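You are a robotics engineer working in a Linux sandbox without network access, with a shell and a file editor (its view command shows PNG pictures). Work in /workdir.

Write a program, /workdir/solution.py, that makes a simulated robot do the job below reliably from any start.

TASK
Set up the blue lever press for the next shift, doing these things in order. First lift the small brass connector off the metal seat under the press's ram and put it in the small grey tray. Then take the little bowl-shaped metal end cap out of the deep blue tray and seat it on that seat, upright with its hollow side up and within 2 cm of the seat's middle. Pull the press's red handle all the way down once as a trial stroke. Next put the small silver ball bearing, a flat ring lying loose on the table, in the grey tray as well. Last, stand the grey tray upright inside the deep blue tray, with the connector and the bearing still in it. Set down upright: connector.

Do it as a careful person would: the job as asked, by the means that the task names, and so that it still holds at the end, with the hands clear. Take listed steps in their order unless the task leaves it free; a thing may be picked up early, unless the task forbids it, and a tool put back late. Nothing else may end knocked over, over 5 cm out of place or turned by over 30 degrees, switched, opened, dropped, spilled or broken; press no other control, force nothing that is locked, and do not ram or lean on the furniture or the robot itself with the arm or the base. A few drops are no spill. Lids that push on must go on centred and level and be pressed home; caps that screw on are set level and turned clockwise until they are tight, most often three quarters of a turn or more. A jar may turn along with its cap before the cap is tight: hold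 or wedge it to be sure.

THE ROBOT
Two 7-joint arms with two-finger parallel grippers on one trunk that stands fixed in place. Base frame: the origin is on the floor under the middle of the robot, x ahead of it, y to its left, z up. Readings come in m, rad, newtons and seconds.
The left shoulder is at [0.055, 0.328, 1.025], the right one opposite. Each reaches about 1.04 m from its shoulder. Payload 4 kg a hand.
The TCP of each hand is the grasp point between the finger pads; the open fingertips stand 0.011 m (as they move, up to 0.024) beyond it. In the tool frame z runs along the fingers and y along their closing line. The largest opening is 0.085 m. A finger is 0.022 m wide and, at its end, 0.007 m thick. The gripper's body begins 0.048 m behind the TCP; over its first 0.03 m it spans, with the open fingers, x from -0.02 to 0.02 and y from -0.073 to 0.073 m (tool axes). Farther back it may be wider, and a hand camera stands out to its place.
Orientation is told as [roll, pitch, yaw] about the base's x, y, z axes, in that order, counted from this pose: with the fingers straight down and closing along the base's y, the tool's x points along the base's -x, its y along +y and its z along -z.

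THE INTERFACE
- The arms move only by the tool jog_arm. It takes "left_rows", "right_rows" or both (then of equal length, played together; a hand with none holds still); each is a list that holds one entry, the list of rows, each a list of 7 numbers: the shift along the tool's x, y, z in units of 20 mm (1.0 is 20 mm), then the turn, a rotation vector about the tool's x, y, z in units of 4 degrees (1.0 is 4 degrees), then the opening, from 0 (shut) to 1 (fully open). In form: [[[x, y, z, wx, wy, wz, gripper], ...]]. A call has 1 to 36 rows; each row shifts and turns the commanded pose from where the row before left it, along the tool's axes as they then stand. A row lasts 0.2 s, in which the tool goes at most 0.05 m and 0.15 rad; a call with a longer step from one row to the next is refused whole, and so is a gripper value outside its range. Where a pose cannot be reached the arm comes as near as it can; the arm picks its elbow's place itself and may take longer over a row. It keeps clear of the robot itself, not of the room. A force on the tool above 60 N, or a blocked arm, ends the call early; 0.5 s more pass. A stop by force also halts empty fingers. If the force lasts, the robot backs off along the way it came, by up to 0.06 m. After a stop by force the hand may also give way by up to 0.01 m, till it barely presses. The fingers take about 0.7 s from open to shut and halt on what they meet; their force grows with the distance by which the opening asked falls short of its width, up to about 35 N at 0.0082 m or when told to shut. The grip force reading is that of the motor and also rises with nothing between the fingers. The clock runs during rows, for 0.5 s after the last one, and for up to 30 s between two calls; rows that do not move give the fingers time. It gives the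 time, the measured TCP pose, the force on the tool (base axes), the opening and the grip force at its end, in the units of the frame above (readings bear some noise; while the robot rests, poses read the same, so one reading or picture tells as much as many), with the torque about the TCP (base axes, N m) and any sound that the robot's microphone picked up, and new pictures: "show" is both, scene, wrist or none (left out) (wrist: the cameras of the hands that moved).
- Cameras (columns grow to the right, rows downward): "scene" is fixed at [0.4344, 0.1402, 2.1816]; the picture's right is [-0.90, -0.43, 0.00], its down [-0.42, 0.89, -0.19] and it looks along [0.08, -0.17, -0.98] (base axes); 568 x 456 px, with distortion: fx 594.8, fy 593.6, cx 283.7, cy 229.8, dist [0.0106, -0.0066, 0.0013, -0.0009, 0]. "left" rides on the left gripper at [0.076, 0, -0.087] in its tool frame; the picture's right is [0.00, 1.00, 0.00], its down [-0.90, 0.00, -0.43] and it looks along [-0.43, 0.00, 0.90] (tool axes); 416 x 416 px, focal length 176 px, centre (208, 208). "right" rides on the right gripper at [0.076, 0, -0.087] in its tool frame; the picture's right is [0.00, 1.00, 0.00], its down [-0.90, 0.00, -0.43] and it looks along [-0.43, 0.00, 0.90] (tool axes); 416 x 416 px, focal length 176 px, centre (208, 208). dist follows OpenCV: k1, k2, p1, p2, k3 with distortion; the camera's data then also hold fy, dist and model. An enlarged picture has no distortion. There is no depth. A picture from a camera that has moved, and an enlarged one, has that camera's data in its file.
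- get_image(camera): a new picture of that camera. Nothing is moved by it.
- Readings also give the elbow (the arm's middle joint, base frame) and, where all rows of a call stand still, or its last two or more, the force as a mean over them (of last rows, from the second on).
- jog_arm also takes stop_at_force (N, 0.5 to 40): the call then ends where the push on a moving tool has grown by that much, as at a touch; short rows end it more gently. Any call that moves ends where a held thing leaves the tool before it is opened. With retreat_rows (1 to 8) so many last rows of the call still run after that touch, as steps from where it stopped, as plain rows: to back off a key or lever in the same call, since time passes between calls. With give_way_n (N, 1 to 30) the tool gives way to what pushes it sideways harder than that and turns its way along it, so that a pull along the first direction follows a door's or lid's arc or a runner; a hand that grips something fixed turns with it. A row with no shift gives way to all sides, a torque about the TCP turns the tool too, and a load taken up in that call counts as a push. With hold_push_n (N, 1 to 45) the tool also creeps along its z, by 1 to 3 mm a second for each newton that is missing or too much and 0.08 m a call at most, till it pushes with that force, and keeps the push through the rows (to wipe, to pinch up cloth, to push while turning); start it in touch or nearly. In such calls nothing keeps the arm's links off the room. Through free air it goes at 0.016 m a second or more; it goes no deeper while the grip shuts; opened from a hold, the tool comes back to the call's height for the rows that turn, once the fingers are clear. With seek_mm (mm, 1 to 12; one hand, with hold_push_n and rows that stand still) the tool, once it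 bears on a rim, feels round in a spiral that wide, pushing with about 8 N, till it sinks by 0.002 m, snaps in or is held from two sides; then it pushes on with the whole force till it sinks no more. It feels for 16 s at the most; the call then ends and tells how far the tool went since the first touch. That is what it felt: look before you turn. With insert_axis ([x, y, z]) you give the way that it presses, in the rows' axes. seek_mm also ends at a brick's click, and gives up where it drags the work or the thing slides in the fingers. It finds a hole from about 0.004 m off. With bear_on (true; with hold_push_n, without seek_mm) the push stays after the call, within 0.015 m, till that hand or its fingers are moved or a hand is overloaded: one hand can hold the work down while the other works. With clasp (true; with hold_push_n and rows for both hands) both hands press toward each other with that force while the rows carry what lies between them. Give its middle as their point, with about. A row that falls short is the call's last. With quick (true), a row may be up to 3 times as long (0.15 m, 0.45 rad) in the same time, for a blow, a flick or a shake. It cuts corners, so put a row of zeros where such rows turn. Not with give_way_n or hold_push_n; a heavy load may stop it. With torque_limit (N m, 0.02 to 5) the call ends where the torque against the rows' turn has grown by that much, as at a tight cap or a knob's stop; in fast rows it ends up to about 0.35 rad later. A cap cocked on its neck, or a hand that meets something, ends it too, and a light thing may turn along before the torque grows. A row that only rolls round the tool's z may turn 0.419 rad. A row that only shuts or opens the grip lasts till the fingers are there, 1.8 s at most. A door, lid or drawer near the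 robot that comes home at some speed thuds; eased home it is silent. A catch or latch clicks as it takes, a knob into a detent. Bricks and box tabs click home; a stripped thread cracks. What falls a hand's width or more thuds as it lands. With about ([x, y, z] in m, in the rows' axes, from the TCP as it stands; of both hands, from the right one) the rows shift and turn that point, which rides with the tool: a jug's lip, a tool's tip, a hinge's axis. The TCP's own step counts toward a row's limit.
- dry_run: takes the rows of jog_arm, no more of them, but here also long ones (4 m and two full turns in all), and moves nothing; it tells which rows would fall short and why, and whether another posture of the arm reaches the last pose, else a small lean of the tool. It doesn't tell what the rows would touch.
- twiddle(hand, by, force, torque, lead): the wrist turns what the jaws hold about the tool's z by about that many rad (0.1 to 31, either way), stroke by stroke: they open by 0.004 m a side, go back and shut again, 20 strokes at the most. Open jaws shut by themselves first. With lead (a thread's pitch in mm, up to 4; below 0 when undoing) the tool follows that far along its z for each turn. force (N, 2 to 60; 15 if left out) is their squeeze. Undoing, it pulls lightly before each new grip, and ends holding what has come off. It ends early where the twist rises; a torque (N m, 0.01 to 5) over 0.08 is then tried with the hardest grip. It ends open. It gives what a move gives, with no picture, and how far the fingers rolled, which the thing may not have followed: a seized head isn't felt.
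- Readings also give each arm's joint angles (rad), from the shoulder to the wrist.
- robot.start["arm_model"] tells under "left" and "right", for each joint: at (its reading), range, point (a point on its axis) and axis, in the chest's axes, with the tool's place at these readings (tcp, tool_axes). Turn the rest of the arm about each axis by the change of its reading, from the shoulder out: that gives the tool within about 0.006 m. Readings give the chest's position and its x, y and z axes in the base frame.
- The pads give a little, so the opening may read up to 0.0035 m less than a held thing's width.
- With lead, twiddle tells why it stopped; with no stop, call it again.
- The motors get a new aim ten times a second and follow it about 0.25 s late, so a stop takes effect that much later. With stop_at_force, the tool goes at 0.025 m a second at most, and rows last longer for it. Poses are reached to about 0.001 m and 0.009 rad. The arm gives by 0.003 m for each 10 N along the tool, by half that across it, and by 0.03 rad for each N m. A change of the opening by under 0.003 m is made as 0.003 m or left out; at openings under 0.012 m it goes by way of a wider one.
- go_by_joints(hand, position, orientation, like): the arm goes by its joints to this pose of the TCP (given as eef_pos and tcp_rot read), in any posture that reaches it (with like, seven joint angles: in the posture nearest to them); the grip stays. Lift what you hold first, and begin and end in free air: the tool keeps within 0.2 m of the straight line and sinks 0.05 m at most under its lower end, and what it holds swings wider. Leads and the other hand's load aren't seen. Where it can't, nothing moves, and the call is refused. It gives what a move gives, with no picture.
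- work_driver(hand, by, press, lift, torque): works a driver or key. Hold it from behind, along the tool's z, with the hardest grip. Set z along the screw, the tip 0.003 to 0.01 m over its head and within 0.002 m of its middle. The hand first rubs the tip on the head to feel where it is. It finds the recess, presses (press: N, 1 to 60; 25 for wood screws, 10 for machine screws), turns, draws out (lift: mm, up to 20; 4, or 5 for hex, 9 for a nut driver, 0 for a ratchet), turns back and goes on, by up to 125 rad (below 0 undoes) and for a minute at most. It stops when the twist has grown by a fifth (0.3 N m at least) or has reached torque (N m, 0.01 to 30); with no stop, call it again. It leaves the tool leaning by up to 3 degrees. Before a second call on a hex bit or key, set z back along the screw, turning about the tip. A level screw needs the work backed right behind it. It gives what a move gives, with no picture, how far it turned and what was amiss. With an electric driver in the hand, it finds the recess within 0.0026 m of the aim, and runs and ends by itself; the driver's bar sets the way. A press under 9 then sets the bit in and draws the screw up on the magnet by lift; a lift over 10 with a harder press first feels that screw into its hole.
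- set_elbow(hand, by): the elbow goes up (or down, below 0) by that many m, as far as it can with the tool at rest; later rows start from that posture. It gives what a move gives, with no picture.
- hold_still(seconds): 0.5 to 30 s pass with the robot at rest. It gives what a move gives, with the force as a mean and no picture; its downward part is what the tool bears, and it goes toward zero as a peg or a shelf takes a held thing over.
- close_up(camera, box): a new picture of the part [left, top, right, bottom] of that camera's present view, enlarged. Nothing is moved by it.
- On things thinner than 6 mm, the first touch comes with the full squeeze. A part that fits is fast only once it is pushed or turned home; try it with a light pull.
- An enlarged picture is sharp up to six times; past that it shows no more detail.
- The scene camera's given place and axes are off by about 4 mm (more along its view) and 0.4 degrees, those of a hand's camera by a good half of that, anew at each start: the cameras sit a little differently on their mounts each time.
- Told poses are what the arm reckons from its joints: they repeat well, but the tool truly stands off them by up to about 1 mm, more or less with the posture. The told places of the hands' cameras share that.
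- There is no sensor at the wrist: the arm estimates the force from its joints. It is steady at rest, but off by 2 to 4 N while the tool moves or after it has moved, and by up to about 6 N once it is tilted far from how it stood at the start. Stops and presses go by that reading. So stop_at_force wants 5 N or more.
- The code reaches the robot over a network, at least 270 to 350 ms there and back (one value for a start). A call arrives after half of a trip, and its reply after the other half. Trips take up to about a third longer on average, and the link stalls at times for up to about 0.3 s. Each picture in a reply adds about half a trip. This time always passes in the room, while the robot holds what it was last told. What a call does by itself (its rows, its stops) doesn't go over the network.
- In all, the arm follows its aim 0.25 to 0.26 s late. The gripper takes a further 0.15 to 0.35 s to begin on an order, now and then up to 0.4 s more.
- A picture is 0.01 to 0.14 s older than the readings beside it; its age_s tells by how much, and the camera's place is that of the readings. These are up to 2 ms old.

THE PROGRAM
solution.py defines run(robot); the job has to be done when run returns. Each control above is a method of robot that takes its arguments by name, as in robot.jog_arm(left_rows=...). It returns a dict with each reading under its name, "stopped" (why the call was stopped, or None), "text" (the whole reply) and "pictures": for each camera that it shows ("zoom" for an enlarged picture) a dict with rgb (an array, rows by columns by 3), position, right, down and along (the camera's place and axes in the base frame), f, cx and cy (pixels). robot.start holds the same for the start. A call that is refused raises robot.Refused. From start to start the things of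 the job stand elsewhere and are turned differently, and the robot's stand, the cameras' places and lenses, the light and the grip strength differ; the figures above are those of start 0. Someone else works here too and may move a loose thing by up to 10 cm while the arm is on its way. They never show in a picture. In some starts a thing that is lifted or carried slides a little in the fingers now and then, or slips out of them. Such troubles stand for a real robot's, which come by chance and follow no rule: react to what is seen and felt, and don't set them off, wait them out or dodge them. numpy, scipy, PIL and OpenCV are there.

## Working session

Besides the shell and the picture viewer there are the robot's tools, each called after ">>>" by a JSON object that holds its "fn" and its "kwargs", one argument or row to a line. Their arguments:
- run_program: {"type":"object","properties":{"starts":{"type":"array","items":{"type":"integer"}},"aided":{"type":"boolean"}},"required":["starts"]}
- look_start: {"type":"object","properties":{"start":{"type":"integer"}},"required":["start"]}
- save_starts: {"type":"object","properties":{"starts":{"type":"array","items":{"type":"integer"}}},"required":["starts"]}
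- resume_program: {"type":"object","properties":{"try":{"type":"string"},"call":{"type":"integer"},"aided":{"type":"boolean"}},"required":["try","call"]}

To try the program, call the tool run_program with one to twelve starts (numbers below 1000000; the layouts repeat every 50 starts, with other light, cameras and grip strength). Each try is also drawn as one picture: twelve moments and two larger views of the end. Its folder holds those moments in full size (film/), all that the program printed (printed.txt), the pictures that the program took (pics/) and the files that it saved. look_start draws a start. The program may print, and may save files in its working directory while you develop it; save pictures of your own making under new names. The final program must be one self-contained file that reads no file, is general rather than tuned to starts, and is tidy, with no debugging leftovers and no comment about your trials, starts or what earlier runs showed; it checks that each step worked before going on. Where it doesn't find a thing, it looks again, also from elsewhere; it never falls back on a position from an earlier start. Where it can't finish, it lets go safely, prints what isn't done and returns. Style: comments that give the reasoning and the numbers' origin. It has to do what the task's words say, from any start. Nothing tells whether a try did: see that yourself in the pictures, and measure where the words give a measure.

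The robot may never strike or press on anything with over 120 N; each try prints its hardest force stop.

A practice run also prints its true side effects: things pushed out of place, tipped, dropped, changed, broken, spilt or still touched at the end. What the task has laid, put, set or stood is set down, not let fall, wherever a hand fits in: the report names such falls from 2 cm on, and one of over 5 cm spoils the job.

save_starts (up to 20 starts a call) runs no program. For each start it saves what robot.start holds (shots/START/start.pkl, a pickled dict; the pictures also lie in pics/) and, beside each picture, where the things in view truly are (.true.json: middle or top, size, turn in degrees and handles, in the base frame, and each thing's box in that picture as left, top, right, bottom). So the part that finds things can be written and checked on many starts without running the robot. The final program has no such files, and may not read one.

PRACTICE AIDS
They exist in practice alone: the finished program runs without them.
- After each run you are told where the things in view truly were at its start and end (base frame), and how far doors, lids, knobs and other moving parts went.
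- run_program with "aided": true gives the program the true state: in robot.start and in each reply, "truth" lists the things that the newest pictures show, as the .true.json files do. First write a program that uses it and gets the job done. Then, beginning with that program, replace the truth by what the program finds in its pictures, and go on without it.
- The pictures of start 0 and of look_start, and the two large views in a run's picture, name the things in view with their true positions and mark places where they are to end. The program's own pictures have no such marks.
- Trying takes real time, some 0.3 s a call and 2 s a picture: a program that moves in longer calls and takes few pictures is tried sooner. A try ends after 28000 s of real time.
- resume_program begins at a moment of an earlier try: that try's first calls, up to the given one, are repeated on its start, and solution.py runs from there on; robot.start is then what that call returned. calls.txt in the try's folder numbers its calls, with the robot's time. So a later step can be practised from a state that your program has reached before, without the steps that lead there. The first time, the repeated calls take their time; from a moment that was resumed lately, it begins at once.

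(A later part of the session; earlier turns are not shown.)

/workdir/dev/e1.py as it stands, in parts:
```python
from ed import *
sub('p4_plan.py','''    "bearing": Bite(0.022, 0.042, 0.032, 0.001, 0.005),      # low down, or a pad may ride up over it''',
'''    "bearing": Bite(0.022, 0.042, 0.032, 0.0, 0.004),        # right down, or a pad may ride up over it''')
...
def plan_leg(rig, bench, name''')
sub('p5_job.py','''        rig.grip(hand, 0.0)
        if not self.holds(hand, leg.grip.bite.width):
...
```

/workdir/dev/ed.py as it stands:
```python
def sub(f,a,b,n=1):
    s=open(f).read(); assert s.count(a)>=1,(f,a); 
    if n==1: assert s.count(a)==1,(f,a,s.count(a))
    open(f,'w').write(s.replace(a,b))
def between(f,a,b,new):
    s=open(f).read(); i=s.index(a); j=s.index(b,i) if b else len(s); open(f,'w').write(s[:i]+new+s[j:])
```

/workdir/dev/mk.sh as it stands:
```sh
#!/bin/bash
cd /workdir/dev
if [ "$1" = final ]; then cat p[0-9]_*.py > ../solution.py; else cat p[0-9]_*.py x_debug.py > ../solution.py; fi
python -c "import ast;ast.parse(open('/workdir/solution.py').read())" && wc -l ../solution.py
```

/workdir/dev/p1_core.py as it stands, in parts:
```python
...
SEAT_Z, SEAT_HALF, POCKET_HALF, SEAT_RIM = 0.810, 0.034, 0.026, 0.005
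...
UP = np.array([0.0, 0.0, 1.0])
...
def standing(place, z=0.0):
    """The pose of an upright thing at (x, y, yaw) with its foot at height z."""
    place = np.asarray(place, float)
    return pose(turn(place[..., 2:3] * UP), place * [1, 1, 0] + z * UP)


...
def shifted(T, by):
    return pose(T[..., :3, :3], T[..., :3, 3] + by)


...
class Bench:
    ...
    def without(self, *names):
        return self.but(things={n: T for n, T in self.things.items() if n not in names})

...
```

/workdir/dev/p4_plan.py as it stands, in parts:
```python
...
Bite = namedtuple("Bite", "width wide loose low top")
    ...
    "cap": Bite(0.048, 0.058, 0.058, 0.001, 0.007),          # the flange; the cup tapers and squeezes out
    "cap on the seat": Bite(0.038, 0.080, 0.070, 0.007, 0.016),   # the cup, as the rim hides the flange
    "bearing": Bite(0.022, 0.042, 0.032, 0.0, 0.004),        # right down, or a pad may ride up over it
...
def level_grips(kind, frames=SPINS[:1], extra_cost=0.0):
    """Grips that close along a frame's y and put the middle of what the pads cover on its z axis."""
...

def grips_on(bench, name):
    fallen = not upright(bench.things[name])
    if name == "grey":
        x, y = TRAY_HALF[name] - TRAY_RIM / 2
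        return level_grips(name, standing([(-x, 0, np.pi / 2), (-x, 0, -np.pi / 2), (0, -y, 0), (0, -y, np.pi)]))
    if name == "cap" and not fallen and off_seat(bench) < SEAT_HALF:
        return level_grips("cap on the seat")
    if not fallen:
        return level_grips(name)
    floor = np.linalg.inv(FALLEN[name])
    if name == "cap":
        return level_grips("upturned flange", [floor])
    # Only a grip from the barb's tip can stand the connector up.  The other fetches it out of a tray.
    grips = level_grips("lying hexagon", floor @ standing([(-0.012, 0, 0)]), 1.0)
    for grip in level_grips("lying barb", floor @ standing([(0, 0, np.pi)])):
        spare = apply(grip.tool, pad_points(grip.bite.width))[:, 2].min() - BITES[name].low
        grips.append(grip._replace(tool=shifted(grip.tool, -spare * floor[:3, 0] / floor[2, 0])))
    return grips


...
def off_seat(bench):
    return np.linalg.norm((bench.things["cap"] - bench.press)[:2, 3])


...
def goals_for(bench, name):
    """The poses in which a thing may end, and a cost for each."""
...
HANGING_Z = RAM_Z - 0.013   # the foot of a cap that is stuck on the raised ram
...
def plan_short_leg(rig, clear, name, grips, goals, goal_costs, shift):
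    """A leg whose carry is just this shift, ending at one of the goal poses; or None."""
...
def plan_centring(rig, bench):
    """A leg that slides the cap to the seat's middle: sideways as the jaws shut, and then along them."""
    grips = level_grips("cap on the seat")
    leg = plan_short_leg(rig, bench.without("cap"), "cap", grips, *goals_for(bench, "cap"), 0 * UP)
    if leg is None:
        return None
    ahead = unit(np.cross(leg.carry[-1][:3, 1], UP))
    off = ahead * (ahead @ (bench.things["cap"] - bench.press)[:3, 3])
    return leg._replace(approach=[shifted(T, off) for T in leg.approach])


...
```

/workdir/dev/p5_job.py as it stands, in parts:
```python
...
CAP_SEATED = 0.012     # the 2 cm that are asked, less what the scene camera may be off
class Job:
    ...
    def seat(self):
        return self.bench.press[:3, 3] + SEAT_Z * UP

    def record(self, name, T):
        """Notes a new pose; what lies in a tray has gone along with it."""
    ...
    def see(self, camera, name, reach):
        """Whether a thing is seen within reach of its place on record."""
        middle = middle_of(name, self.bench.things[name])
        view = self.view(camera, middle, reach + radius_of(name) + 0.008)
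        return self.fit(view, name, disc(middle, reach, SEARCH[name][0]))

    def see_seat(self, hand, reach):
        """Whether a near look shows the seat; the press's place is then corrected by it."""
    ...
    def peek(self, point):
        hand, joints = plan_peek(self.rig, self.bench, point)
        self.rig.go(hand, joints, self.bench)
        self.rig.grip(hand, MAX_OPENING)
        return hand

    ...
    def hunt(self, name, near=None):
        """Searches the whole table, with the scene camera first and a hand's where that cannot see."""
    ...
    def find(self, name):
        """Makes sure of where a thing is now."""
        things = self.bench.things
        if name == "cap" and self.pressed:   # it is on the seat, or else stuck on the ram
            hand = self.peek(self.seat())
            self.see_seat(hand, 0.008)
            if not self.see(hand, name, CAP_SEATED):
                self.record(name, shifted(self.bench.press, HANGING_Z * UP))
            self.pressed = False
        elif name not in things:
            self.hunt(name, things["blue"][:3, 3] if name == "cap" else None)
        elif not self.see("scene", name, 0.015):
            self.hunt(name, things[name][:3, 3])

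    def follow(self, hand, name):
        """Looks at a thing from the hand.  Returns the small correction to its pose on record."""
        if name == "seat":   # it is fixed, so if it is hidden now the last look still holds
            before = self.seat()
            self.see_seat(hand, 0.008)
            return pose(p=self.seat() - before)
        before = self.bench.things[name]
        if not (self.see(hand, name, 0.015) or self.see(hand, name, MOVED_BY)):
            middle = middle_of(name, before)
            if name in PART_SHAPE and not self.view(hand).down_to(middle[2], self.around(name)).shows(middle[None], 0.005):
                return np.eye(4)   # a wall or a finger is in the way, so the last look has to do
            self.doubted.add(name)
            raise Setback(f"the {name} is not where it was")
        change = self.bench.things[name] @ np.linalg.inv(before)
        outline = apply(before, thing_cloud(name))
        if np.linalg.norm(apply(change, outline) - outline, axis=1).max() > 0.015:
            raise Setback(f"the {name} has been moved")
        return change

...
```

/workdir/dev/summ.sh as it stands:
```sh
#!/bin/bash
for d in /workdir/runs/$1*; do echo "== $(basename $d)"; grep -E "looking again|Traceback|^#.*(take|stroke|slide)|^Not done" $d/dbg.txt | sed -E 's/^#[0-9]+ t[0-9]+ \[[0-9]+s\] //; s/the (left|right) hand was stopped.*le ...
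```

```bash
cd /workdir; sed -n '/^#238 /,$p' runs/032_start4/dbg.txt | grep -v -E "see (grey|blue|press)" | cut -c1-180 | head -70
```

```text
#238 t548 [1137s] take cap w48 right lean 55u cost 2.6 final True
   #251 t577 see cap       rightz s0.64 v1.00 [ 0.5506 -0.1001  0.75  ] err  -1.4  -1.1 dz 0
   #254 t583 see cap       rightz s0.66 v1.00 [ 0.5504 -0.0999  0.75  ] err  -1.6  -0.9 dz 0
   #255 t587 jog_arm right [0.5466, -0.1087, 0.7819] F [1.2, 0.8, -0.1] op 0.0584 
   #256 t588 jog_arm right [0.5462, -0.1081, 0.7724] F [0.3, 0.5, -0.4] op 0.0584 
   #257 shut: 0.0468 [ 0.2  0.5 -0.2]
#258 t592 [1237s] put cap w48 right lean 55u cost 2.6 final True
   #261 t597 see seat      rightz s0.48 v0.76 [ 0.8178 -0.2116  0.    ] err  -2.2   0.4
   #262 t597 see cap       rightz s0.65 v0.94 [ 0.7403 -0.2165  0.8774] err  -1.7   0.5 dz 0
   in hand: slid [-0.9097  1.1292 -0.0007] err [-1.7267  0.5214  0.4397] tilt 0
   #264 t606 jog_arm right [0.8088, -0.2126, 0.8422] F [0.6, -0.5, -0.9] op 0.0468 
   #265 t608 jog_arm right [0.8091, -0.2133, 0.8322] F [0.9, -3.6, 1.5] op 0.0468 
   #269 t615 see seat      rightz s0.47 v0.87 [ 0.818  -0.2116  0.    ] err  -2.0   0.4
   #270 t615 see cap       rightz s0.44 v1.00 [ 0.8185 -0.2124  0.81  ] err  -2.5   0.6 dz 0
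#274 t631 [1314s] find grey
#275 t631 [1316s] find connector
   #276 t631 see connector scenez s0.45 v1.00 [0.6823 0.3042 0.757 ] err   1.3   5.2 dz 0
#276 t631 [1318s] find cap
   #277 t631 see cap       scenez s0.50 v0.96 [ 0.823  -0.2099  0.81  ] err   2.0   3.1 dz 0
   #277 t631 see cap       scenez s0.66 v0.91 [ 0.8217 -0.2086  0.826 ] err   0.7   4.4 (fallen model) dz 16
#277 t631 [1320s] find bearing
   #278 t631 see bearing   scenez s0.69 v1.00 [ 0.6468 -0.0851  0.75  ] err   0.8   2.9 dz 0
#278 t631 [1323s] slide cap w38 right lean 55u cost 0.6 final False
   #289 t654 see seat      rightz s0.60 v0.74 [ 0.8186 -0.2114  0.    ] err  -1.4   0.6
   #292 t659 see seat      rightz s0.60 v0.86 [ 0.8186 -0.2109  0.    ] err  -1.4   1.1
   #293 t662 jog_arm right [0.8135, -0.207, 0.8482] F [-0.7, -1.6, 1.1] op 0.0803 
   #294 t664 jog_arm right [0.8132, -0.2066, 0.839] F [-1.0, 1.4, -1.3] op 0.0803 
   #296 t668 jog_arm right [0.8112, -0.206, 0.8407] F [0.3, -1.4, 1.8] op 0.038 
   #300 t674 see seat      rightz s0.60 v0.82 [ 0.8189 -0.2114  0.    ] err  -1.1   0.6
   #301 t674 see cap       rightz s0.46 v1.00 [ 0.8166 -0.21    0.81  ] err  -1.4   1.0 dz 0
#301 t674 [1382s] slide cap w38 right lean 55u cost 0.6 final False
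   #305 t679 see seat      rightz s0.63 v0.78 [ 0.8187 -0.2111  0.    ] err  -1.3   0.9
   #308 t684 see seat      rightz s0.64 v0.76 [ 0.8189 -0.2109  0.    ] err  -1.1   1.1
   #309 t688 jog_arm right [0.8084, -0.2041, 0.8496] F [-0.6, -1.2, -0.7] op 0.08 
   #310 t689 jog_arm right [0.808, -0.204, 0.8396] F [0.3, -0.4, -0.9] op 0.08 
   #311 t691 jog_arm right [0.808, -0.2045, 0.8395] F [-0.3, -1.3, -2.9] op 0.04 stopped in row 1 (right hand): the held thing left the tool; the commanded pose is now the measured
   #312 t693 jog_arm right [0.8091, -0.2046, 0.8403] F [-2.2, 0.6, 0.2] op 0.0368 
   #316 t698 see seat      rightz s0.60 v0.88 [ 0.8188 -0.2112  0.    ] err  -1.2   0.8
   #317 t698 see cap       rightz s0.44 v1.00 [ 0.8206 -0.2127  0.81  ] err  -1.4   1.3 dz 0
#317 t698 [1420s] slide cap w38 right lean 55u cost 0.6 final False
   #321 t704 see seat      rightz s0.60 v0.74 [ 0.8186 -0.2112  0.    ] err  -1.4   0.8
   #324 t708 see seat      rightz s0.61 v0.83 [ 0.8186 -0.211   0.    ] err  -1.4   1.0
   #325 t712 jog_arm right [0.8117, -0.2071, 0.8488] F [-0.7, -0.5, -0.8] op 0.0803 
   #326 t714 jog_arm right [0.8117, -0.2068, 0.8391] F [-0.8, 1.1, -0.8] op 0.0803 
   #328 t718 jog_arm right [0.8089, -0.2035, 0.8416] F [0.6, -0.1, -0.7] op 0.0352 stopped in row 2 (right hand): the held thing left the tool; the commanded pose is now the measur
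the right hand was stopped: stopped in row 2 (right hand): the held thing left the tool; the commanded pose is now the measured one; looking again
#328 t718 [1447s] withdraw 
#329 t721 [1450s] find cap
   #330 t721 see cap       scenez s0.01 v0.08 [ 0.8235 -0.2379  0.81  ] err   0.5 -24.9 dz 0
#330 t721 [1452s] hunt cap
   #341 t740 see cap       scenez s0.10 v0.39 [ 0.8235 -0.4953  0.75  ] err   0.5 -282.3 dz -60
   #341 t740 see cap       scenez s0.50 v0.95 [ 0.8249 -0.2103  0.81  ] err   1.9   2.7 dz 0
   #341 t740 see cap       scenez s0.62 v0.88 [ 0.8237 -0.2092  0.826 ] err   0.7   3.8 (fallen model) dz 16
   #342 t740 see cap       scenez s0.51 v0.95 [ 0.825  -0.2102  0.81  ] err   2.0   2.8 dz 0
   #342 t740 see cap       scenez s0.65 v0.88 [ 0.8236 -0.2089  0.826 ] err   0.6   4.1 (fallen model) dz 16
#342 t740 [1486s] find grey
#343 t740 [1489s] find connector
   #344 t740 see connector scenez s0.45 v1.00 [0.6825 0.3042 0.757 ] err   1.5   5.2 dz 0
#344 t740 [1491s] find cap
   #345 t740 see cap       scenez s0.51 v0.95 [ 0.825  -0.2102  0.81  ] err   2.0   2.8 dz 0
   #345 t740 see cap       scenez s0.65 v0.88 [ 0.8235 -0.209   0.826 ] err   0.5   4.0 (fallen model) dz 16
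#345 t740 [1494s] find bearing
   #346 t740 see bearing   scenez s0.69 v1.00 [ 0.6468 -0.0851  0.75  ] err   0.8   2.9 dz 0
#346 t740 [1496s] withdraw 
The press is set up.
END #346 t740 [1496s]
```

```bash
cd /workdir/dev; mv hook0.py hook_stage.py.txt; cat > e2.py <<'E'
from ed import *
sub('p4_plan.py','''    "cap on the seat": Bite(0.038, 0.080, 0.070, 0.007, 0.016),   # the cup, as the rim hides the flange''',
'''    "cap on the seat": Bite(0.038, 0.080, 0.070, 0.009, 0.016),   # the cup, as the rim hides the flange''')
sub('p4_plan.py','''        return level_grips("cap on the seat")
''','''        return cup_grips()
''')
sub('p4_plan.py','''def grips_on(bench, name):''','''def cup_grips():
    """The pads reach 3 mm farther than usual: from behind its middle they would squeeze the tapered cup out."""
    return level_grips("cap on the seat", standing([(0.003, 0, 0)]))


def grips_on(bench, name):''')
sub('p4_plan.py','''    grips = level_grips("cap on the seat")
    leg = plan_short_leg(rig, bench.without("cap"), "cap", grips, *goals_for(bench, "cap"), 0 * UP)''',
'''    leg = plan_short_leg(rig, bench.without("cap"), "cap", cup_grips(), *goals_for(bench, "cap"), 0 * UP)''')
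between('p5_job.py','''        things = self.bench.things
        if name == "cap" and self.pressed:''','''    def follow(self''','''        things, under_ram = self.bench.things, name == "cap" and self.pressed
        if name not in things:
            self.hunt(name, things["blue"][:3, 3] if name == "cap" else None)
        elif not (under_ram or self.see("scene", name, 0.015)):
            self.hunt(name, things[name][:3, 3])
        # Only a near look tells whether the cap is centred, or has gone up with the ram.
        if under_ram or name == "cap" and not self.stroked and off_seat(self.bench) < SEAT_HALF:
            hand = self.peek(self.seat())
            self.see_seat(hand, 0.008)
            if not self.see(hand, name, CAP_SEATED) and under_ram:
                self.record(name, shifted(self.bench.press, HANGING_Z * UP))
            self.pressed = False

''')
E
PYTHONPATH=. python e2.py && ./mk.sh; ls hook*
```

```text
2104 ../solution.py
hook_drag.py.txt
hook_stage.py.txt
```

>>> {"fn": "run_program", "kwargs": {
  "starts": [13,17,29,51,57,61,65,68,72,73,77,64],
  "aided": true
}}

```text
start 13: the program ran to its end; ended at 666 s after 287 calls; force stops 0; side effects: none; picture: runs/033_start13/film.png
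truly, at the start (base frame, m): hose connector middle [0.82, -0.283, 0.828], turned -45.0 degrees; ball bearing tray inside top [0.561, 0.094, 0.757], turned -130.0 degrees; end cap middle [0.531, -0.28, 0.765], turned 65.0 degrees; lever press nest top [0.82, -0.283, 0.81], turned -135.0 degrees; lever press handle middle [0.776, -0.294, 1.313], turned to -0.0 degrees (shut 0.0, open 80.0); ball bearing middle [0.644, -0.145, 0.753], turned 68.0 degrees; ball bearing tray middle [0.561, 0.094, 0.772], turned -130.0 degrees; end cap tray inside top [0.506, -0.268, 0.757], turned 68.0 degrees; end cap tray middle [0.506, -0.268, 0.805], turned 68.0 degrees
truly, at the end (base frame, m): hose connector middle [0.532, -0.257, 0.782], turned -17.0 degrees; ball bearing tray inside top [0.514, -0.248, 0.764], turned -112.0 degrees; end cap middle [0.82, -0.283, 0.818], turned 45.0 degrees; lever press nest top [0.82, -0.283, 0.81], turned -135.0 degrees; lever press handle middle [0.776, -0.294, 1.313], turned to -0.0 degrees (shut 0.0, open 80.0); ball bearing middle [0.494, -0.24, 0.767], turned 109.0 degrees; ball bearing tray middle [0.514, -0.248, 0.779], turned -112.0 degrees; end cap tray inside top [0.506, -0.268, 0.757], turned 68.0 degrees
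truly, parts that move: lever press handle turns from 0 (shut) to 80 (open) degrees: -0 at the start, -0 to 76.5 on the way, -0 at the end; lever press ram slides from 0 (shut) to 80 (open) mm: -0 at the start, -0 to 76.5 on the way, 0 at the end
the right hand was stopped: stopped in row 8 (right hand): t
the right hand was stopped: stopped in row 20 (right hand): 
The press is set up.
END #287 t661 [1596s]

start 17: the program ran to its end; ended at 594 s after 262 calls; force stops 0; side effects: none; picture: runs/033_start17/film.png
truly, at the start (base frame, m): hose connector middle [0.82, -0.212, 0.828], turned -45.0 degrees; ball bearing tray inside top [0.839, 0.264, 0.757], turned -36.0 degrees; end cap middle [0.417, -0.006, 0.765], turned -109.0 degrees; lever press nest top [0.82, -0.212, 0.81], turned -135.0 degrees; lever press handle middle [0.776, -0.224, 1.313], turned to -0.0 degrees (shut 0.0, open 80.0); ball bearing middle [0.762, -0.122, 0.753], turned 44.0 degrees; ball bearing tray middle [0.839, 0.264, 0.772], turned -36.0 degrees; end cap tray inside top [0.444, -0.016, 0.757], turned -107.0 degrees
truly, at the end (base frame, m): hose connector middle [0.459, -0.041, 0.782], turned -54.0 degrees; ball bearing tray inside top [0.439, -0.037, 0.764], turned -106.0 degrees; end cap middle [0.819, -0.213, 0.818], turned 153.0 degrees; lever press nest top [0.82, -0.212, 0.81], turned -135.0 degrees; lever press handle middle [0.776, -0.224, 1.313], turned to -0.0 degrees (shut 0.0, open 80.0); ball bearing middle [0.45, 0.007, 0.767], turned -54.0 degrees; ball bearing tray middle [0.439, -0.037, 0.779], turned -106.0 degrees; end cap tray inside top [0.444, -0.016, 0.757], turned -107.0 degrees
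truly, parts that move: lever press handle turns from 0 (shut) to 80 (open) degrees: -0 at the start, -0 to 76.3 on the way, -0 at the end; lever press ram slides from 0 (shut) to 80 (open) mm: -0 at the start, -0 to 76.3 on the way, 0 at the end
the left hand was stopped: stopped in row 20 (left hand): th
the bearing is not where it was; looking again
The press is set up.
END #262 t590 [1423s]

start 29: the program ran to its end; ended at 898 s after 394 calls; force stops 0; side effects: endcap tipped; endcap was dropped, not set down; picture: runs/033_start29/film.png
truly, at the start (base frame, m): hose connector middle [0.881, -0.216, 0.828], turned 146.0 degrees; ball bearing tray inside top [0.891, 0.215, 0.757], turned 78.0 degrees; end cap middle [0.5, -0.151, 0.765], turned -21.0 degrees; lever press nest top [0.891, -0.212, 0.81], turned -135.0 degrees; lever press handle middle [0.846, -0.224, 1.313], turned to -0.0 degrees (shut 0.0, open 80.0); ball bearing middle [0.815, 0.083, 0.753], turned 43.0 degrees; ball bearing tray middle [0.891, 0.215, 0.772], turned 78.0 degrees; end cap tray inside top [0.511, -0.124, 0.757], turned -18.0 degrees; end cap tray middle [0.511, -0.124, 0.805], turned -18.0 degrees
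truly, at the end (base frame, m): hose connector middle [0.683, 0.216, 0.775], turned -152.0 degrees; ball bearing tray inside top [0.684, 0.215, 0.757], turned 54.0 degrees; end cap middle [0.737, -0.197, 0.758], turned 82.0 degrees; lever press nest top [0.891, -0.212, 0.81], turned -135.0 degrees; lever press handle middle [0.846, -0.224, 1.313], turned to -0.0 degrees (shut 0.0, open 80.0); ball bearing middle [0.815, 0.083, 0.753], turned 43.0 degrees; ball bearing tray middle [0.684, 0.215, 0.772], turned 54.0 degrees; end cap tray inside top [0.511, -0.124, 0.757], turned -18.0 degrees
truly, parts that move: lever press handle turns from 0 (shut) to 80 (open) degrees: -0 at the start, -0 to -0 on the way, -0 at the end; lever press ram slides from 0 (shut) to 80 (open) mm: -0 at the start, -0 to -0 on the way, -0 at the end
the right hand was stopped: stopped in row 1 (right hand): t
the right hand was stopped: stopped in row 1 (right hand): t
the cap was not found; looking again
the cap is not where it was; looking again
the cap is not where it was; looking again
the cap is not where it was; looking again
the cap is not where it was; looking again
the cap is not where it was; looking again
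the cap is not where it was; looking again
Not done, or not confirmed: the cap is on the seat; the trial stroke is made; the bearing is in the grey tray; the grey tray stands in the blue one
END #393 t898 [2631s]

start 51: the program ran to its end; ended at 568 s after 256 calls; force stops 0; side effects: none; picture: runs/033_start51/film.png
truly, at the start (base frame, m): hose connector middle [0.823, -0.267, 0.828], turned -113.0 degrees; ball bearing tray inside top [0.763, 0.223, 0.757], turned -74.0 degrees; end cap middle [0.528, -0.056, 0.765], turned -82.0 degrees; lever press nest top [0.82, -0.283, 0.81], turned -135.0 degrees; lever press handle middle [0.776, -0.294, 1.313], turned to -0.0 degrees (shut 0.0, open 80.0); ball bearing middle [0.938, 0.153, 0.753], turned 64.0 degrees; ball bearing tray middle [0.763, 0.223, 0.772], turned -74.0 degrees; end cap tray inside top [0.556, -0.053, 0.757], turned -80.0 degrees
truly, at the end (base frame, m): hose connector middle [0.584, -0.085, 0.782], turned -79.0 degrees; ball bearing tray inside top [0.562, -0.076, 0.764], turned -80.0 degrees; end cap middle [0.821, -0.284, 0.818], turned -79.0 degrees; lever press nest top [0.82, -0.283, 0.81], turned -135.0 degrees; lever press handle middle [0.776, -0.294, 1.313], turned to -0.0 degrees (shut 0.0, open 80.0); ball bearing middle [0.541, -0.079, 0.767], turned 61.0 degrees; ball bearing tray middle [0.562, -0.076, 0.779], turned -80.0 degrees; end cap tray inside top [0.556, -0.053, 0.757], turned -80.0 degrees
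truly, parts that move: lever press handle turns from 0 (shut) to 80 (open) degrees: -0 at the start, -0 to 76.4 on the way, -0 at the end; lever press ram slides from 0 (shut) to 80 (open) mm: -0 at the start, -0 to 76.4 on the way, 0 at the end
The press is set up.
END #256 t563 [1420s]

start 57: the program ran to its end; ended at 597 s after 200 calls; force stops 0; side effects: none; picture: runs/033_start57/film.png
truly, at the start (base frame, m): hose connector middle [0.88, -0.02, 0.828], turned 0.0 degrees; ball bearing tray inside top [0.553, 0.064, 0.757], turned -153.0 degrees; end cap middle [0.629, -0.171, 0.765], turned -153.0 degrees; lever press nest top [0.88, -0.02, 0.81], turned -90.0 degrees; lever press handle middle [0.857, -0.06, 1.313], turned to -0.0 degrees (shut 0.0, open 80.0); ball bearing middle [0.859, 0.195, 0.753], turned -80.0 degrees; ball bearing tray middle [0.553, 0.064, 0.772], turned -153.0 degrees; end cap tray inside top [0.641, -0.197, 0.757], turned -150.0 degrees; end cap tray middle [0.641, -0.197, 0.805], turned -150.0 degrees
truly, at the end (base frame, m): hose connector middle [0.54, 0.035, 0.775], turned -31.0 degrees; ball bearing tray inside top [0.53, 0.054, 0.757], turned -150.0 degrees; end cap middle [0.881, -0.021, 0.818], turned 167.0 degrees; lever press nest top [0.88, -0.02, 0.81], turned -90.0 degrees; lever press handle middle [0.857, -0.06, 1.313], turned to -0.0 degrees (shut 0.0, open 80.0); ball bearing middle [0.955, 0.174, 0.753], turned -83.0 degrees; ball bearing tray middle [0.53, 0.054, 0.772], turned -150.0 degrees; end cap tray inside top [0.641, -0.197, 0.757], turned -150.0 degrees
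truly, parts that move: lever press handle turns from 0 (shut) to 80 (open) degrees: -0 at the start, -0 to 76.3 on the way, -0 at the end; lever press ram slides from 0 (shut) to 80 (open) mm: -0 at the start, -0 to 76.3 on the way, 0 at the end
the bearing has been moved; looking again
no way to move the bearing was found; looking again
no way to move the bearing was found; looking again
no way to move the bearing was found; looking again
no way to move the bearing was found; looking again
no way to move the bearing was found; looking again
no way to move the bearing was found; looking again
Not done, or not confirmed: the bearing is in the grey tray; the grey tray stands in the blue one
END #200 t597 [1464s]

start 61: the program ran to its end; ended at 506 s after 188 calls; force stops 0; side effects: none; picture: runs/033_start61/film.png
truly, at the start (base frame, m): hose connector middle [0.82, -0.212, 0.828], turned -45.0 degrees; ball bearing tray inside top [0.703, 0.356, 0.757], turned 43.0 degrees; end cap middle [0.696, -0.091, 0.765], turned 38.0 degrees; lever press nest top [0.82, -0.212, 0.81], turned -135.0 degrees; lever press handle middle [0.776, -0.224, 1.313], turned to -0.0 degrees (shut 0.0, open 80.0); ball bearing middle [0.907, 0.132, 0.753], turned 11.0 degrees; ball bearing tray middle [0.703, 0.356, 0.772], turned 43.0 degrees; end cap tray inside top [0.679, -0.068, 0.757], turned 40.0 degrees
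truly, at the end (base frame, m): hose connector middle [0.703, 0.356, 0.775], turned 9.0 degrees; ball bearing tray inside top [0.703, 0.356, 0.757], turned 43.0 degrees; end cap middle [0.82, -0.212, 0.894], turned 28.0 degrees; lever press nest top [0.82, -0.212, 0.81], turned -135.0 degrees; lever press handle middle [0.776, -0.224, 1.313], turned to -0.0 degrees (shut 0.0, open 80.0); ball bearing middle [0.907, 0.132, 0.753], turned 11.0 degrees; ball bearing tray middle [0.703, 0.356, 0.772], turned 43.0 degrees; end cap tray inside top [0.679, -0.068, 0.757], turned 40.0 degrees
truly, parts that move: lever press handle turns from 0 (shut) to 80 (open) degrees: -0 at the start, -0 to 76.2 on the way, -0 at the end; lever press ram slides from 0 (shut) to 80 (open) mm: -0 at the start, -0 to 76.2 on the way, 0 at the end
no way to move the cap was found; looking again
no way to move the cap was found; looking again
no way to move the cap was found; looking again
no way to move the cap was found; looking again
no way to move the cap was found; looking again
no way to move the cap was found; looking again
Not done, or not confirmed: the cap is on the seat; the bearing is in the grey tray; the grey tray stands in the blue one
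END #188 t432 [1383s]

start 65: the program ran to its end; ended at 450 s after 207 calls; force stops 0; side effects: none; picture: runs/033_start65/film.png
truly, at the start (base frame, m): hose connector middle [0.793, 0.416, 0.828], turned -111.0 degrees; ball bearing tray inside top [0.473, 0.652, 0.757], turned -17.0 degrees; end cap middle [0.454, 0.173, 0.765], turned 26.0 degrees; lever press nest top [0.78, 0.43, 0.81], turned -90.0 degrees; lever press handle middle [0.757, 0.39, 1.313], turned to -0.0 degrees (shut 0.0, open 80.0); ball bearing middle [0.286, 0.417, 0.753], turned -72.0 degrees; ball bearing tray middle [0.473, 0.652, 0.772], turned -17.0 degrees; end cap tray inside top [0.442, 0.199, 0.757], turned 29.0 degrees; end cap tray middle [0.442, 0.199, 0.805], turned 29.0 degrees; lever press ram middle [0.78, 0.43, 1.054], slid to -0.0 (shut 0.0, open 0.08)
truly, at the end (base frame, m): hose connector middle [0.434, 0.17, 0.782], turned 161.0 degrees; ball bearing tray inside top [0.423, 0.188, 0.764], turned -151.0 degrees; end cap middle [0.78, 0.43, 0.818], turned 57.0 degrees; lever press nest top [0.78, 0.43, 0.81], turned -90.0 degrees; lever press handle middle [0.757, 0.39, 1.313], turned to -0.0 degrees (shut 0.0, open 80.0); ball bearing middle [0.412, 0.206, 0.767], turned 178.0 degrees; ball bearing tray middle [0.423, 0.188, 0.779], turned -151.0 degrees; end cap tray inside top [0.442, 0.199, 0.757], turned 29.0 degrees; plain trigger housing middle [0.321, -0.79, 0.765], turned 12.0 degrees
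truly, parts that move: lever press handle turns from 0 (shut) to 80 (open) degrees: -0 at the start, -0 to 76.4 on the way, -0 at the end; lever press ram slides from 0 (shut) to 80 (open) mm: -0 at the start, -0 to 76.4 on the way, 0 at the end
The press is set up.
END #206 t445 [1112s]

start 68: the program ran to its end; ended at 522 s after 238 calls; force stops 0; side effects: none; picture: runs/033_start68/film.png
truly, at the start (base frame, m): hose connector middle [0.73, 0.43, 0.828], turned 0.0 degrees; ball bearing tray inside top [0.696, 0.747, 0.757], turned -58.0 degrees; end cap middle [0.32, 0.252, 0.765], turned 28.0 degrees; lever press nest top [0.73, 0.43, 0.81], turned -90.0 degrees; lever press handle middle [0.707, 0.39, 1.313], turned to -0.0 degrees (shut 0.0, open 80.0); ball bearing middle [0.543, 0.643, 0.753], turned -42.0 degrees; ball bearing tray middle [0.696, 0.747, 0.772], turned -58.0 degrees; end cap tray inside top [0.307, 0.277, 0.757], turned 31.0 degrees; end cap tray middle [0.307, 0.277, 0.805], turned 31.0 degrees; lever press ram middle [0.73, 0.43, 1.054], slid to -0.0 (shut 0.0, open 0.08)
truly, at the end (base frame, m): hose connector middle [0.299, 0.249, 0.782], turned -28.0 degrees; ball bearing tray inside top [0.288, 0.267, 0.764], turned -149.0 degrees; end cap middle [0.73, 0.43, 0.818], turned 117.0 degrees; lever press nest top [0.73, 0.43, 0.81], turned -90.0 degrees; lever press handle middle [0.707, 0.39, 1.313], turned to -0.0 degrees (shut 0.0, open 80.0); ball bearing middle [0.276, 0.286, 0.767], turned -101.0 degrees; ball bearing tray middle [0.288, 0.267, 0.779], turned -149.0 degrees; end cap tray inside top [0.307, 0.277, 0.757], turned 31.0 degrees; plain trigger housing middle [0.271, -0.79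, 0.765], turned 12.0 degrees
truly, parts that move: lever press handle turns from 0 (shut) to 80 (open) degrees: -0 at the start, -0 to 76.5 on the way, -0 at the end; lever press ram slides from 0 (shut) to 80 (open) mm: -0 at the start, -0 to 76.5 on the way, 0 at the end; insert press right start button slides from 0 (shut) to 5 (open) mm: -0 at the start, -0 to -0 on the way, -0 at the end; insert press left start button slides from 0 (shut) to 5 (open) mm: -0 at the start, -0 to -0 on the way, -0 at the end
the cap has been moved; looking again
The press is set up.
END #236 t522 [1393s]

start 72: the program ran to its end; ended at 651 s after 311 calls; force stops 0; side effects: none; picture: runs/033_start72/film.png
truly, at the start (base frame, m): hose connector middle [0.82, -0.212, 0.828], turned -45.0 degrees; ball bearing tray inside top [0.683, 0.052, 0.757], turned -32.0 degrees; end cap middle [0.473, -0.113, 0.765], turned 46.0 degrees; lever press nest top [0.82, -0.212, 0.81], turned -135.0 degrees; lever press handle middle [0.776, -0.224, 1.313], turned to -0.0 degrees (shut 0.0, open 80.0); ball bearing middle [0.81, -0.003, 0.753], turned -175.0 degrees; ball bearing tray middle [0.683, 0.052, 0.772], turned -32.0 degrees; end cap tray inside top [0.453, -0.093, 0.757], turned 49.0 degrees; end cap tray middle [0.453, -0.093, 0.805], turned 49.0 degrees
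truly, at the end (base frame, m): hose connector middle [0.441, -0.111, 0.782], turned -101.0 degrees; ball bearing tray inside top [0.44, -0.11, 0.764], turned -131.0 degrees; end cap middle [0.82, -0.212, 0.818], turned 45.0 degrees; lever press nest top [0.82, -0.212, 0.81], turned -135.0 degrees; lever press handle middle [0.776, -0.224, 1.313], turned to -0.0 degrees (shut 0.0, open 80.0); ball bearing middle [0.47, -0.077, 0.767], turned 89.0 degrees; ball bearing tray middle [0.44, -0.11, 0.779], turned -131.0 degrees; end cap tray inside top [0.453, -0.093, 0.757], turned 49.0 degrees
truly, parts that move: lever press handle turns from 0 (shut) to 80 (open) degrees: -0 at the start, -0 to 76.5 on the way, -0 at the end; lever press ram slides from 0 (shut) to 80 (open) mm: -0 at the start, -0 to 76.5 on the way, 0 at the end
the right hand was stopped: stopped in row 10 (right hand): 
the right hand was stopped: stopped in row 7 (right hand): t
the bearing has been moved; looking again
The press is set up.
END #311 t647 [1562s]

start 73: the program ran to its end; ended at 652 s after 293 calls; force stops 0; side effects: none; picture: runs/033_start73/film.png
truly, at the start (base frame, m): hose connector middle [0.827, -0.2, 0.828], turned 40.0 degrees; ball bearing tray inside top [0.919, 0.084, 0.757], turned -113.0 degrees; end cap middle [0.474, -0.044, 0.765], turned -8.0 degrees; lever press nest top [0.82, -0.212, 0.81], turned -135.0 degrees; lever press handle middle [0.776, -0.224, 1.313], turned to -0.0 degrees (shut 0.0, open 80.0); ball bearing middle [0.75, -0.115, 0.753], turned -131.0 degrees; ball bearing tray middle [0.919, 0.084, 0.772], turned -113.0 degrees; end cap tray inside top [0.478, -0.016, 0.757], turned -5.0 degrees
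truly, at the end (base frame, m): hose connector middle [0.454, -0.03, 0.782], turned -21.0 degrees; ball bearing tray inside top [0.455, -0.009, 0.764], turned 175.0 degrees; end cap middle [0.82, -0.212, 0.818], turned 32.0 degrees; lever press nest top [0.82, -0.212, 0.81], turned -135.0 degrees; lever press handle middle [0.776, -0.224, 1.313], turned to -0.0 degrees (shut 0.0, open 80.0); ball bearing middle [0.457, 0.013, 0.767], turned -166.0 degrees; ball bearing tray middle [0.455, -0.009, 0.779], turned 175.0 degrees; end cap tray inside top [0.478, -0.016, 0.757], turned -5.0 degrees
truly, parts that move: lever press handle turns from 0 (shut) to 80 (open) degrees: -0 at the start, -0 to 76.3 on the way, -0 at the end; lever press ram slides from 0 (shut) to 80 (open) mm: -0 at the start, -0 to 76.3 on the way, 0 at the end
the bearing has been moved; looking again
The press is set up.
END #293 t648 [1712s]

start 77: the program ran to its end; ended at 560 s after 236 calls; force stops 0; side effects: none; picture: runs/033_start77/film.png
truly, at the start (base frame, m): hose connector middle [0.82, -0.283, 0.828], turned -45.0 degrees; ball bearing tray inside top [0.741, 0.18, 0.757], turned -173.0 degrees; end cap middle [0.51, -0.166, 0.765], turned 75.0 degrees; lever press nest top [0.82, -0.283, 0.81], turned -135.0 degrees; lever press handle middle [0.776, -0.294, 1.313], turned to -0.0 degrees (shut 0.0, open 80.0); ball bearing middle [0.783, -0.001, 0.753], turned -126.0 degrees; ball bearing tray middle [0.741, 0.18, 0.772], turned -173.0 degrees; end cap tray inside top [0.482, -0.158, 0.757], turned 78.0 degrees; end cap tray middle [0.482, -0.158, 0.805], turned 78.0 degrees
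truly, at the end (base frame, m): hose connector middle [0.458, -0.166, 0.782], turned 175.0 degrees; ball bearing tray inside top [0.477, -0.182, 0.764], turned 78.0 degrees; end cap middle [0.82, -0.283, 0.818], turned 17.0 degrees; lever press nest top [0.82, -0.283, 0.81], turned -135.0 degrees; lever press handle middle [0.776, -0.294, 1.313], turned to -0.0 degrees (shut 0.0, open 80.0); ball bearing middle [0.469, -0.226, 0.767], turned 143.0 degrees; ball bearing tray middle [0.477, -0.182, 0.779], turned 78.0 degrees; end cap tray inside top [0.482, -0.158, 0.757], turned 78.0 degrees
truly, parts that move: lever press handle turns from 0 (shut) to 80 (open) degrees: -0 at the start, -0 to 76.4 on the way, -0 at the end; lever press ram slides from 0 (shut) to 80 (open) mm: -0 at the start, -0 to 76.4 on the way, 0 at the end
the cap has been moved; looking again
the cap slipped; looking again
the left hand was stopped: stopped in row 11 (left hand): th
The press is set up.
END #236 t555 [1396s]

start 64: the program ran to its end; ended at 498 s after 222 calls; force stops 0; side effects: none; picture: runs/033_start64/film.png
truly, at the start (base frame, m): hose connector middle [0.833, -0.208, 0.828], turned 160.0 degrees; ball bearing tray inside top [0.87, 0.197, 0.757], turned 33.0 degrees; end cap middle [0.512, 0.013, 0.765], turned 120.0 degrees; lever press nest top [0.82, -0.212, 0.81], turned -135.0 degrees; lever press handle middle [0.776, -0.224, 1.313], turned to -0.0 degrees (shut 0.0, open 80.0); ball bearing middle [0.527, 0.209, 0.753], turned -103.0 degrees; ball bearing tray middle [0.87, 0.197, 0.772], turned 33.0 degrees; end cap tray inside top [0.487, -0.001, 0.757], turned 123.0 degrees
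truly, at the end (base frame, m): hose connector middle [0.482, -0.033, 0.782], turned 49.0 degrees; ball bearing tray inside top [0.5, -0.02, 0.764], turned -57.0 degrees; end cap middle [0.821, -0.213, 0.818], turned 21.0 degrees; lever press nest top [0.82, -0.212, 0.81], turned -135.0 degrees; lever press handle middle [0.776, -0.224, 1.313], turned to -0.0 degrees (shut 0.0, open 80.0); ball bearing middle [0.475, 0.018, 0.767], turned 176.0 degrees; ball bearing tray middle [0.5, -0.02, 0.779], turned -57.0 degrees; end cap tray inside top [0.487, -0.001, 0.757], turned 123.0 degrees
truly, parts that move: lever press handle turns from 0 (shut) to 80 (open) degrees: -0 at the start, -0 to 76.3 on the way, -0 at the end; lever press ram slides from 0 (shut) to 80 (open) mm: -0 at the start, -0 to 76.3 on the way, 0 at the end
the cap has been moved; looking again
The press is set up.
END #222 t494 [1338s]
```

```bash
cd /workdir; dev/summ.sh 033 700; grep -v -E "see (grey|blue|press)" runs/033_start29/dbg.txt | grep -v -E " s0\.[01]" | cut -c1-200 | sed -n '/take cap/,$p' | head -75
```

```text
== 033_start13
connector w11 R 60u;cap w48 R 20u*;cap w48 R 55u;SLIP;cap w48 R 55u;stroke ;bearing w22 R 0d;SLIP;bearing w22 R 0d;grey w17 R 0d;

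== 033_start17
connector w11 L 60u;cap w48 R 10u*;cap w48 R 55u;stroke ;bearing w22 R 10d*;bearing w22 L 10u;SLIP;bearing w22 L 10u;the bearing is not where it was;bearing w22 L 10u;grey w17 L 10d;

== 033_start29
grey w17 L 45u*;connector w11 R 50u;cap w48 L 10u*;cap w48 R 55u;slide cap w38 R 60u*;slide cap w38 R 60u*;SLIP;slide cap w38 R 60u*;SLIP;the cap was not found;cap w47 R 160d*;the cap is not where it was;cap w47 R 160d*;the cap is not where it was;cap w47 R 160d*;the cap is not where it was;cap w47 R 160d*;the cap is not where it was;cap w47 R 160d*;the cap is not where it was;cap w47 R 160d*;the cap is not where it was;Not done, or not confirmed: the cap is on the seat; the trial stroke is made; the bearing is in the grey tray; the grey tray stands in the blue one;

== 033_start51
connector w11 R 55u;cap w48 R 10u*;cap w48 R 55u;slide cap w38 R 60u*;stroke ;bearing w22 L 40u*;bearing w22 L 0d;grey w17 L 10u;

== 033_start57
connector w11 L 60u;cap w48 R 40u*;cap w48 R 55u;stroke ;bearing w22 L 30u;the bearing has been moved;grey w17 R 0d*;no way to move the bearing was found;no way to move the bearing was found;no way to move the bearing was found;no way to move the bearing was found;no way to move the bearing was found;no way to move the bearing was found;Not done, or not confirmed: the bearing is in the grey tray; the grey tray stands in the blue one;

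== 033_start61
connector w11 R 60u*;connector w11 L 10u;cap w48 R 20u*;cap w48 R 55u;stroke ;no way to move the cap was found;no way to move the cap was found;no way to move the cap was found;no way to move the cap was found;no way to move the cap was found;no way to move the cap was found;Not done, or not confirmed: the cap is on the seat; the bearing is in the grey tray; the grey tray stands in the blue one;

== 033_start64
grey w17 L 45u*;connector w11 L 60u;cap w48 R 10u*;the cap has been moved;cap w48 R 50u;stroke ;bearing w22 L 0d;grey w17 L 0d;

== 033_start65
connector w11 L 60u;cap w48 L 10u*;cap w48 L 55u;stroke ;bearing w22 L 10u;grey w17 L 0d;

== 033_start68
grey w17 L 30u*;connector w11 L 60u;cap w48 L 30u*;the cap has been moved;cap w48 L 50u;stroke ;bearing w22 L 0d;grey w17 L 10u;

== 033_start72
connector w11 R 55u;SLIP;connector w11 R 30u;cap w48 R 10u*;SLIP;cap w48 L 10u*;cap w48 R 55u;slide cap w38 R 60u*;stroke ;bearing w22 L 30u*;the bearing has been moved;bearing w22 L 30u*;bearing w22 L 0d;grey w17 L 0d;

== 033_start73
grey w17 L 50u*;connector w11 L 60u;cap w48 R 20u*;cap w48 R 55u;stroke ;bearing w22 R 10d*;the bearing has been moved;bearing w22 R 20u*;bearing w22 L 0d;grey w17 L 10d;

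== 033_start77
connector w11 L 60u;cap w48 L 10u*;the cap has been moved;cap w48 L 30u*;the cap slipped;cap w48 R 55u;stroke ;bearing w22 L 20u;SLIP;grey w17 L 0d;

#86 t188 [462s] take cap w48 left lean 10u cost 5.2 final False
   #94 t209 see cap       leftz  s0.67 v1.00 [ 0.5006 -0.1519  0.757 ] err   0.6  -0.9 dz 0
   #97 t214 see cap       leftz  s0.64 v1.00 [ 0.5006 -0.1518  0.757 ] err   0.6  -0.8 dz 0
   #98 t219 jog_arm left [0.5004, -0.1494, 0.7907] F [-1.6, 1.4, 1.6] op 0.058 
   #99 t220 jog_arm left [0.5007, -0.1496, 0.7806] F [-1.0, 1.9, 2.0] op 0.058 
   #100 shut: 0.0480 [-1.3  2.4  1.3]
#101 t224 [531s] put cap w48 left lean 10u cost 5.2 final False
   #105 t236 jog_arm left [0.5419, 0.0779, 0.7844] F [1.0, 1.9, 0.4] op 0.048 
   #106 t238 jog_arm left [0.5413, 0.0787, 0.7739] F [-0.1, 2.0, 4.7] op 0.048 
   #110 t244 see cap       leftz  s0.60 v1.00 [0.5417 0.0763 0.75  ] err   0.7  -0.7 dz 0
   #110 t244 see cap       leftz  s0.54 v1.00 [0.5421 0.0751 0.766 ] err   1.1  -1.9 (fallen model) dz 16
#110 t244 [602s] take cap w48 right lean 55u cost 2.4 final True
   #121 t268 see cap       rightz s0.68 v1.00 [0.5421 0.0791 0.75  ] err   1.1   2.1 dz 0
   #121 t268 see cap       rightz s0.48 v1.00 [0.5413 0.0792 0.766 ] err   0.3   2.2 (fallen model) dz 16
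   #124 t273 see cap       rightz s0.68 v1.00 [0.542  0.0791 0.75  ] err   1.0   2.1 dz 0
   #125 t277 jog_arm right [0.5323, 0.0799, 0.7819] F [-1.0, 0.4, -0.1] op 0.0584 
   #126 t279 jog_arm right [0.5322, 0.0801, 0.772] F [-0.2, -0.4, -0.3] op 0.0584 
   #127 shut: 0.0468 [-0.3 -0.1  0. ]
#128 t282 [724s] put cap w48 right lean 55u cost 2.4 final True
   #132 t292 see seat      rightz s0.56 v0.63 [ 0.8924 -0.2098  0.    ] err   1.4   2.2
   #133 t292 see cap       rightz s0.59 v0.95 [ 0.8386 -0.1942  0.8603] err   1.6   1.8 dz 0
   in hand: slid [-0.2866  1.5893  2.0061] err [0.9792 2.1125 2.3399] tilt 0
   #135 t299 jog_arm right [0.8829, -0.2082, 0.8406] F [-0.4, -0.1, -0.8] op 0.0468 
   #136 t301 jog_arm right [0.8833, -0.2083, 0.8371] F [-1.2, 0.4, 0.2] op 0.0468 stopped in row 7 (right hand): the force on the tool changed by as much as was asked; the commanded pose now lies on t
   #137 t303 jog_arm right [0.8832, -0.2081, 0.8372] F [-1.1, 0.4, 1.0] op 0.0468 stopped in row 6 (right hand): the force on the tool changed by as much as was asked; the commanded pose now lies on t
   #141 t309 see seat      rightz s0.58 v0.81 [ 0.8928 -0.2113  0.    ] err   1.8   0.7
   #142 t309 see cap       rightz s0.49 v1.00 [ 0.8934 -0.2091  0.81  ] err   1.4   1.9 dz 0
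#142 t309 [828s] slide cap w38 right lean 60u cost 0.6 final False
   #148 t317 see seat      rightz s0.55 v0.80 [ 0.8929 -0.2118  0.    ] err   1.9   0.2
   #151 t322 see seat      rightz s0.59 v0.81 [ 0.8929 -0.2112  0.    ] err   1.9   0.8
   #152 t325 jog_arm right [0.8845, -0.2095, 0.8502] F [-1.4, 2.4, -0.9] op 0.0804 
   #153 t327 jog_arm right [0.8847, -0.2089, 0.8398] F [-0.9, 1.8, 0.9] op 0.0804 
   #155 t330 jog_arm right [0.8847, -0.2089, 0.8401] F [-0.8, 1.8, 1.1] op 0.0372 
   #159 t335 see seat      rightz s0.55 v0.81 [ 0.8928 -0.2117  0.    ] err   1.8   0.3
   #160 t335 see cap       rightz s0.48 v1.00 [ 0.8933 -0.2099  0.81  ] err   1.3   1.1 dz 0
#160 t335 [902s] slide cap w38 right lean 60u cost 0.6 final False
   #164 t341 see seat      rightz s0.55 v0.87 [ 0.8923 -0.2109  0.    ] err   1.3   1.1
   #167 t346 see seat      rightz s0.59 v0.87 [ 0.8923 -0.2106  0.    ] err   1.3   1.4
   #168 t349 jog_arm right [0.8845, -0.2086, 0.8493] F [-2.8, 1.5, -1.5] op 0.08 
   #169 t350 jog_arm right [0.8843, -0.2086, 0.8398] F [-2.7, 0.7, 0.1] op 0.08 
   #171 t354 jog_arm right [0.8862, -0.2096, 0.8451] F [-0.7, 1.2, 0.0] op 0.0364 stopped in row 1 (right hand): the held thing left the tool; the commanded pose is now the measured one
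the right hand was stopped: stopped in row 1 (right hand): the held thing left the tool; the commanded pose is now the measured one; looking again
#171 t354 [949s] withdraw 
#172 t356 [954s] find cap
#173 t356 [957s] hunt cap
   #182 t374 see cap       scenez s0.49 v1.00 [ 0.8892 -0.2078  0.81  ] err   0.2   3.2 dz 0
   #182 t374 see cap       scenez s0.55 v1.00 [ 0.8874 -0.207   0.826 ] err  -1.6   4.0 (fallen model) dz 16
   #183 t374 see cap       scenez s0.48 v1.00 [ 0.8891 -0.2075  0.81  ] err   0.1   3.5 dz 0
   #183 t374 see cap       scenez s0.54 v1.00 [ 0.8872 -0.2069  0.826 ] err  -1.8   4.1 (fallen model) dz 16
#183 t374 [1012s] peek [ 0.8923 -0.2106  0.81  ]
   #189 t394 see seat      rightz s0.52 v0.81 [ 0.8924 -0.2105  0.    ] err   1.4   1.5
   #190 t394 see cap       rightz s0.48 v1.00 [ 0.8906 -0.2097  0.81  ] err   1.6   1.3 dz 0
   #190 t394 see cap       rightz s0.51 v1.00 [ 0.8878 -0.2097  0.826 ] err  -1.2   1.3 (fallen model) dz 16
#190 t394 [1056s] slide cap w38 right lean 60u cost 0.6 final False
   #195 t404 see seat      rightz s0.57 v0.80 [ 0.8924 -0.2112  0.    ] err   1.4   0.8
   #198 t409 see seat      rightz s0.62 v0.73 [ 0.8928 -0.2104  0.    ] err   1.8   1.6
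   #199 t412 jog_arm right [0.8825, -0.2083, 0.8494] F [-1.3, 3.2, 0.3] op 0.0804 
   #200 t414 jog_arm right [0.8825, -0.208, 0.8392] F [0.1, 1.6, 0.8] op 0.0804 
   #202 t418 jog_arm right [0.8837, -0.2081, 0.839] F [-0.2, 0.3, 0.2] op 0.0396 stopped in row 1 (right hand): the held thing left the tool; the commanded pose is now the measured one
the right hand was stopped: stopped in row 1 (right hand): the held thing left the tool; the commanded pose is now the measured one; looking again
#202 t418 [1110s] withdraw 
#203 t420 [1117s] find cap
#204 t420 [1120s] hunt cap
#223 t433 [1299s] peek [ 0.89   -0.2103  0.81  ]
   #229 t484 see cap       right  s0.48 v0.65 [ 0.7399 -0.196   0.766 ] err   2.9   1.0 TILT 180 (fallen model) dz 16
#236 t500 [1418s] peek [ 0.8961 -0.1708  0.81  ]
   #246 t522 see cap       right  s0.22 v0.31 [ 0.7459 -0.1994  0.75  ] err   8.9  -2.4 TILT 180 dz 0
#247 t522 [1490s] peek [ 0.9297 -0.2051  0.81  ]
#260 t555 [1585s] peek [ 0.8953 -0.25    0.81  ]
   #264 t564 see cap       left   s0.24 v0.52 [ 0.7439 -0.196   0.75  ] err   6.9   1.0 TILT 180 dz 0
   #264 t564 see cap       left   s0.48 v0.47 [ 0.7418 -0.1971  0.766 ] err   4.8  -0.1 TILT 180 (fallen model) dz 16
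   #264 t564 see cap       left   s0.20 v1.00 [ 0.8735 -0.2063  0.81  ] err 136.5  -9.3 TILT 180 dz 60
#265 t564 [1620s] peek [ 0.8503 -0.2156  0.81  ]
   #269 t574 see cap       left   s0.23 v0.86 [ 0.7422 -0.1987  0.75  ] err   5.2  -1.7 TILT 180 dz 0
   #269 t574 see cap       left   s0.51 v0.71 [ 0.7402 -0.1973  0.766 ] err   3.2  -0.3 TILT 180 (fallen model) dz 16
```

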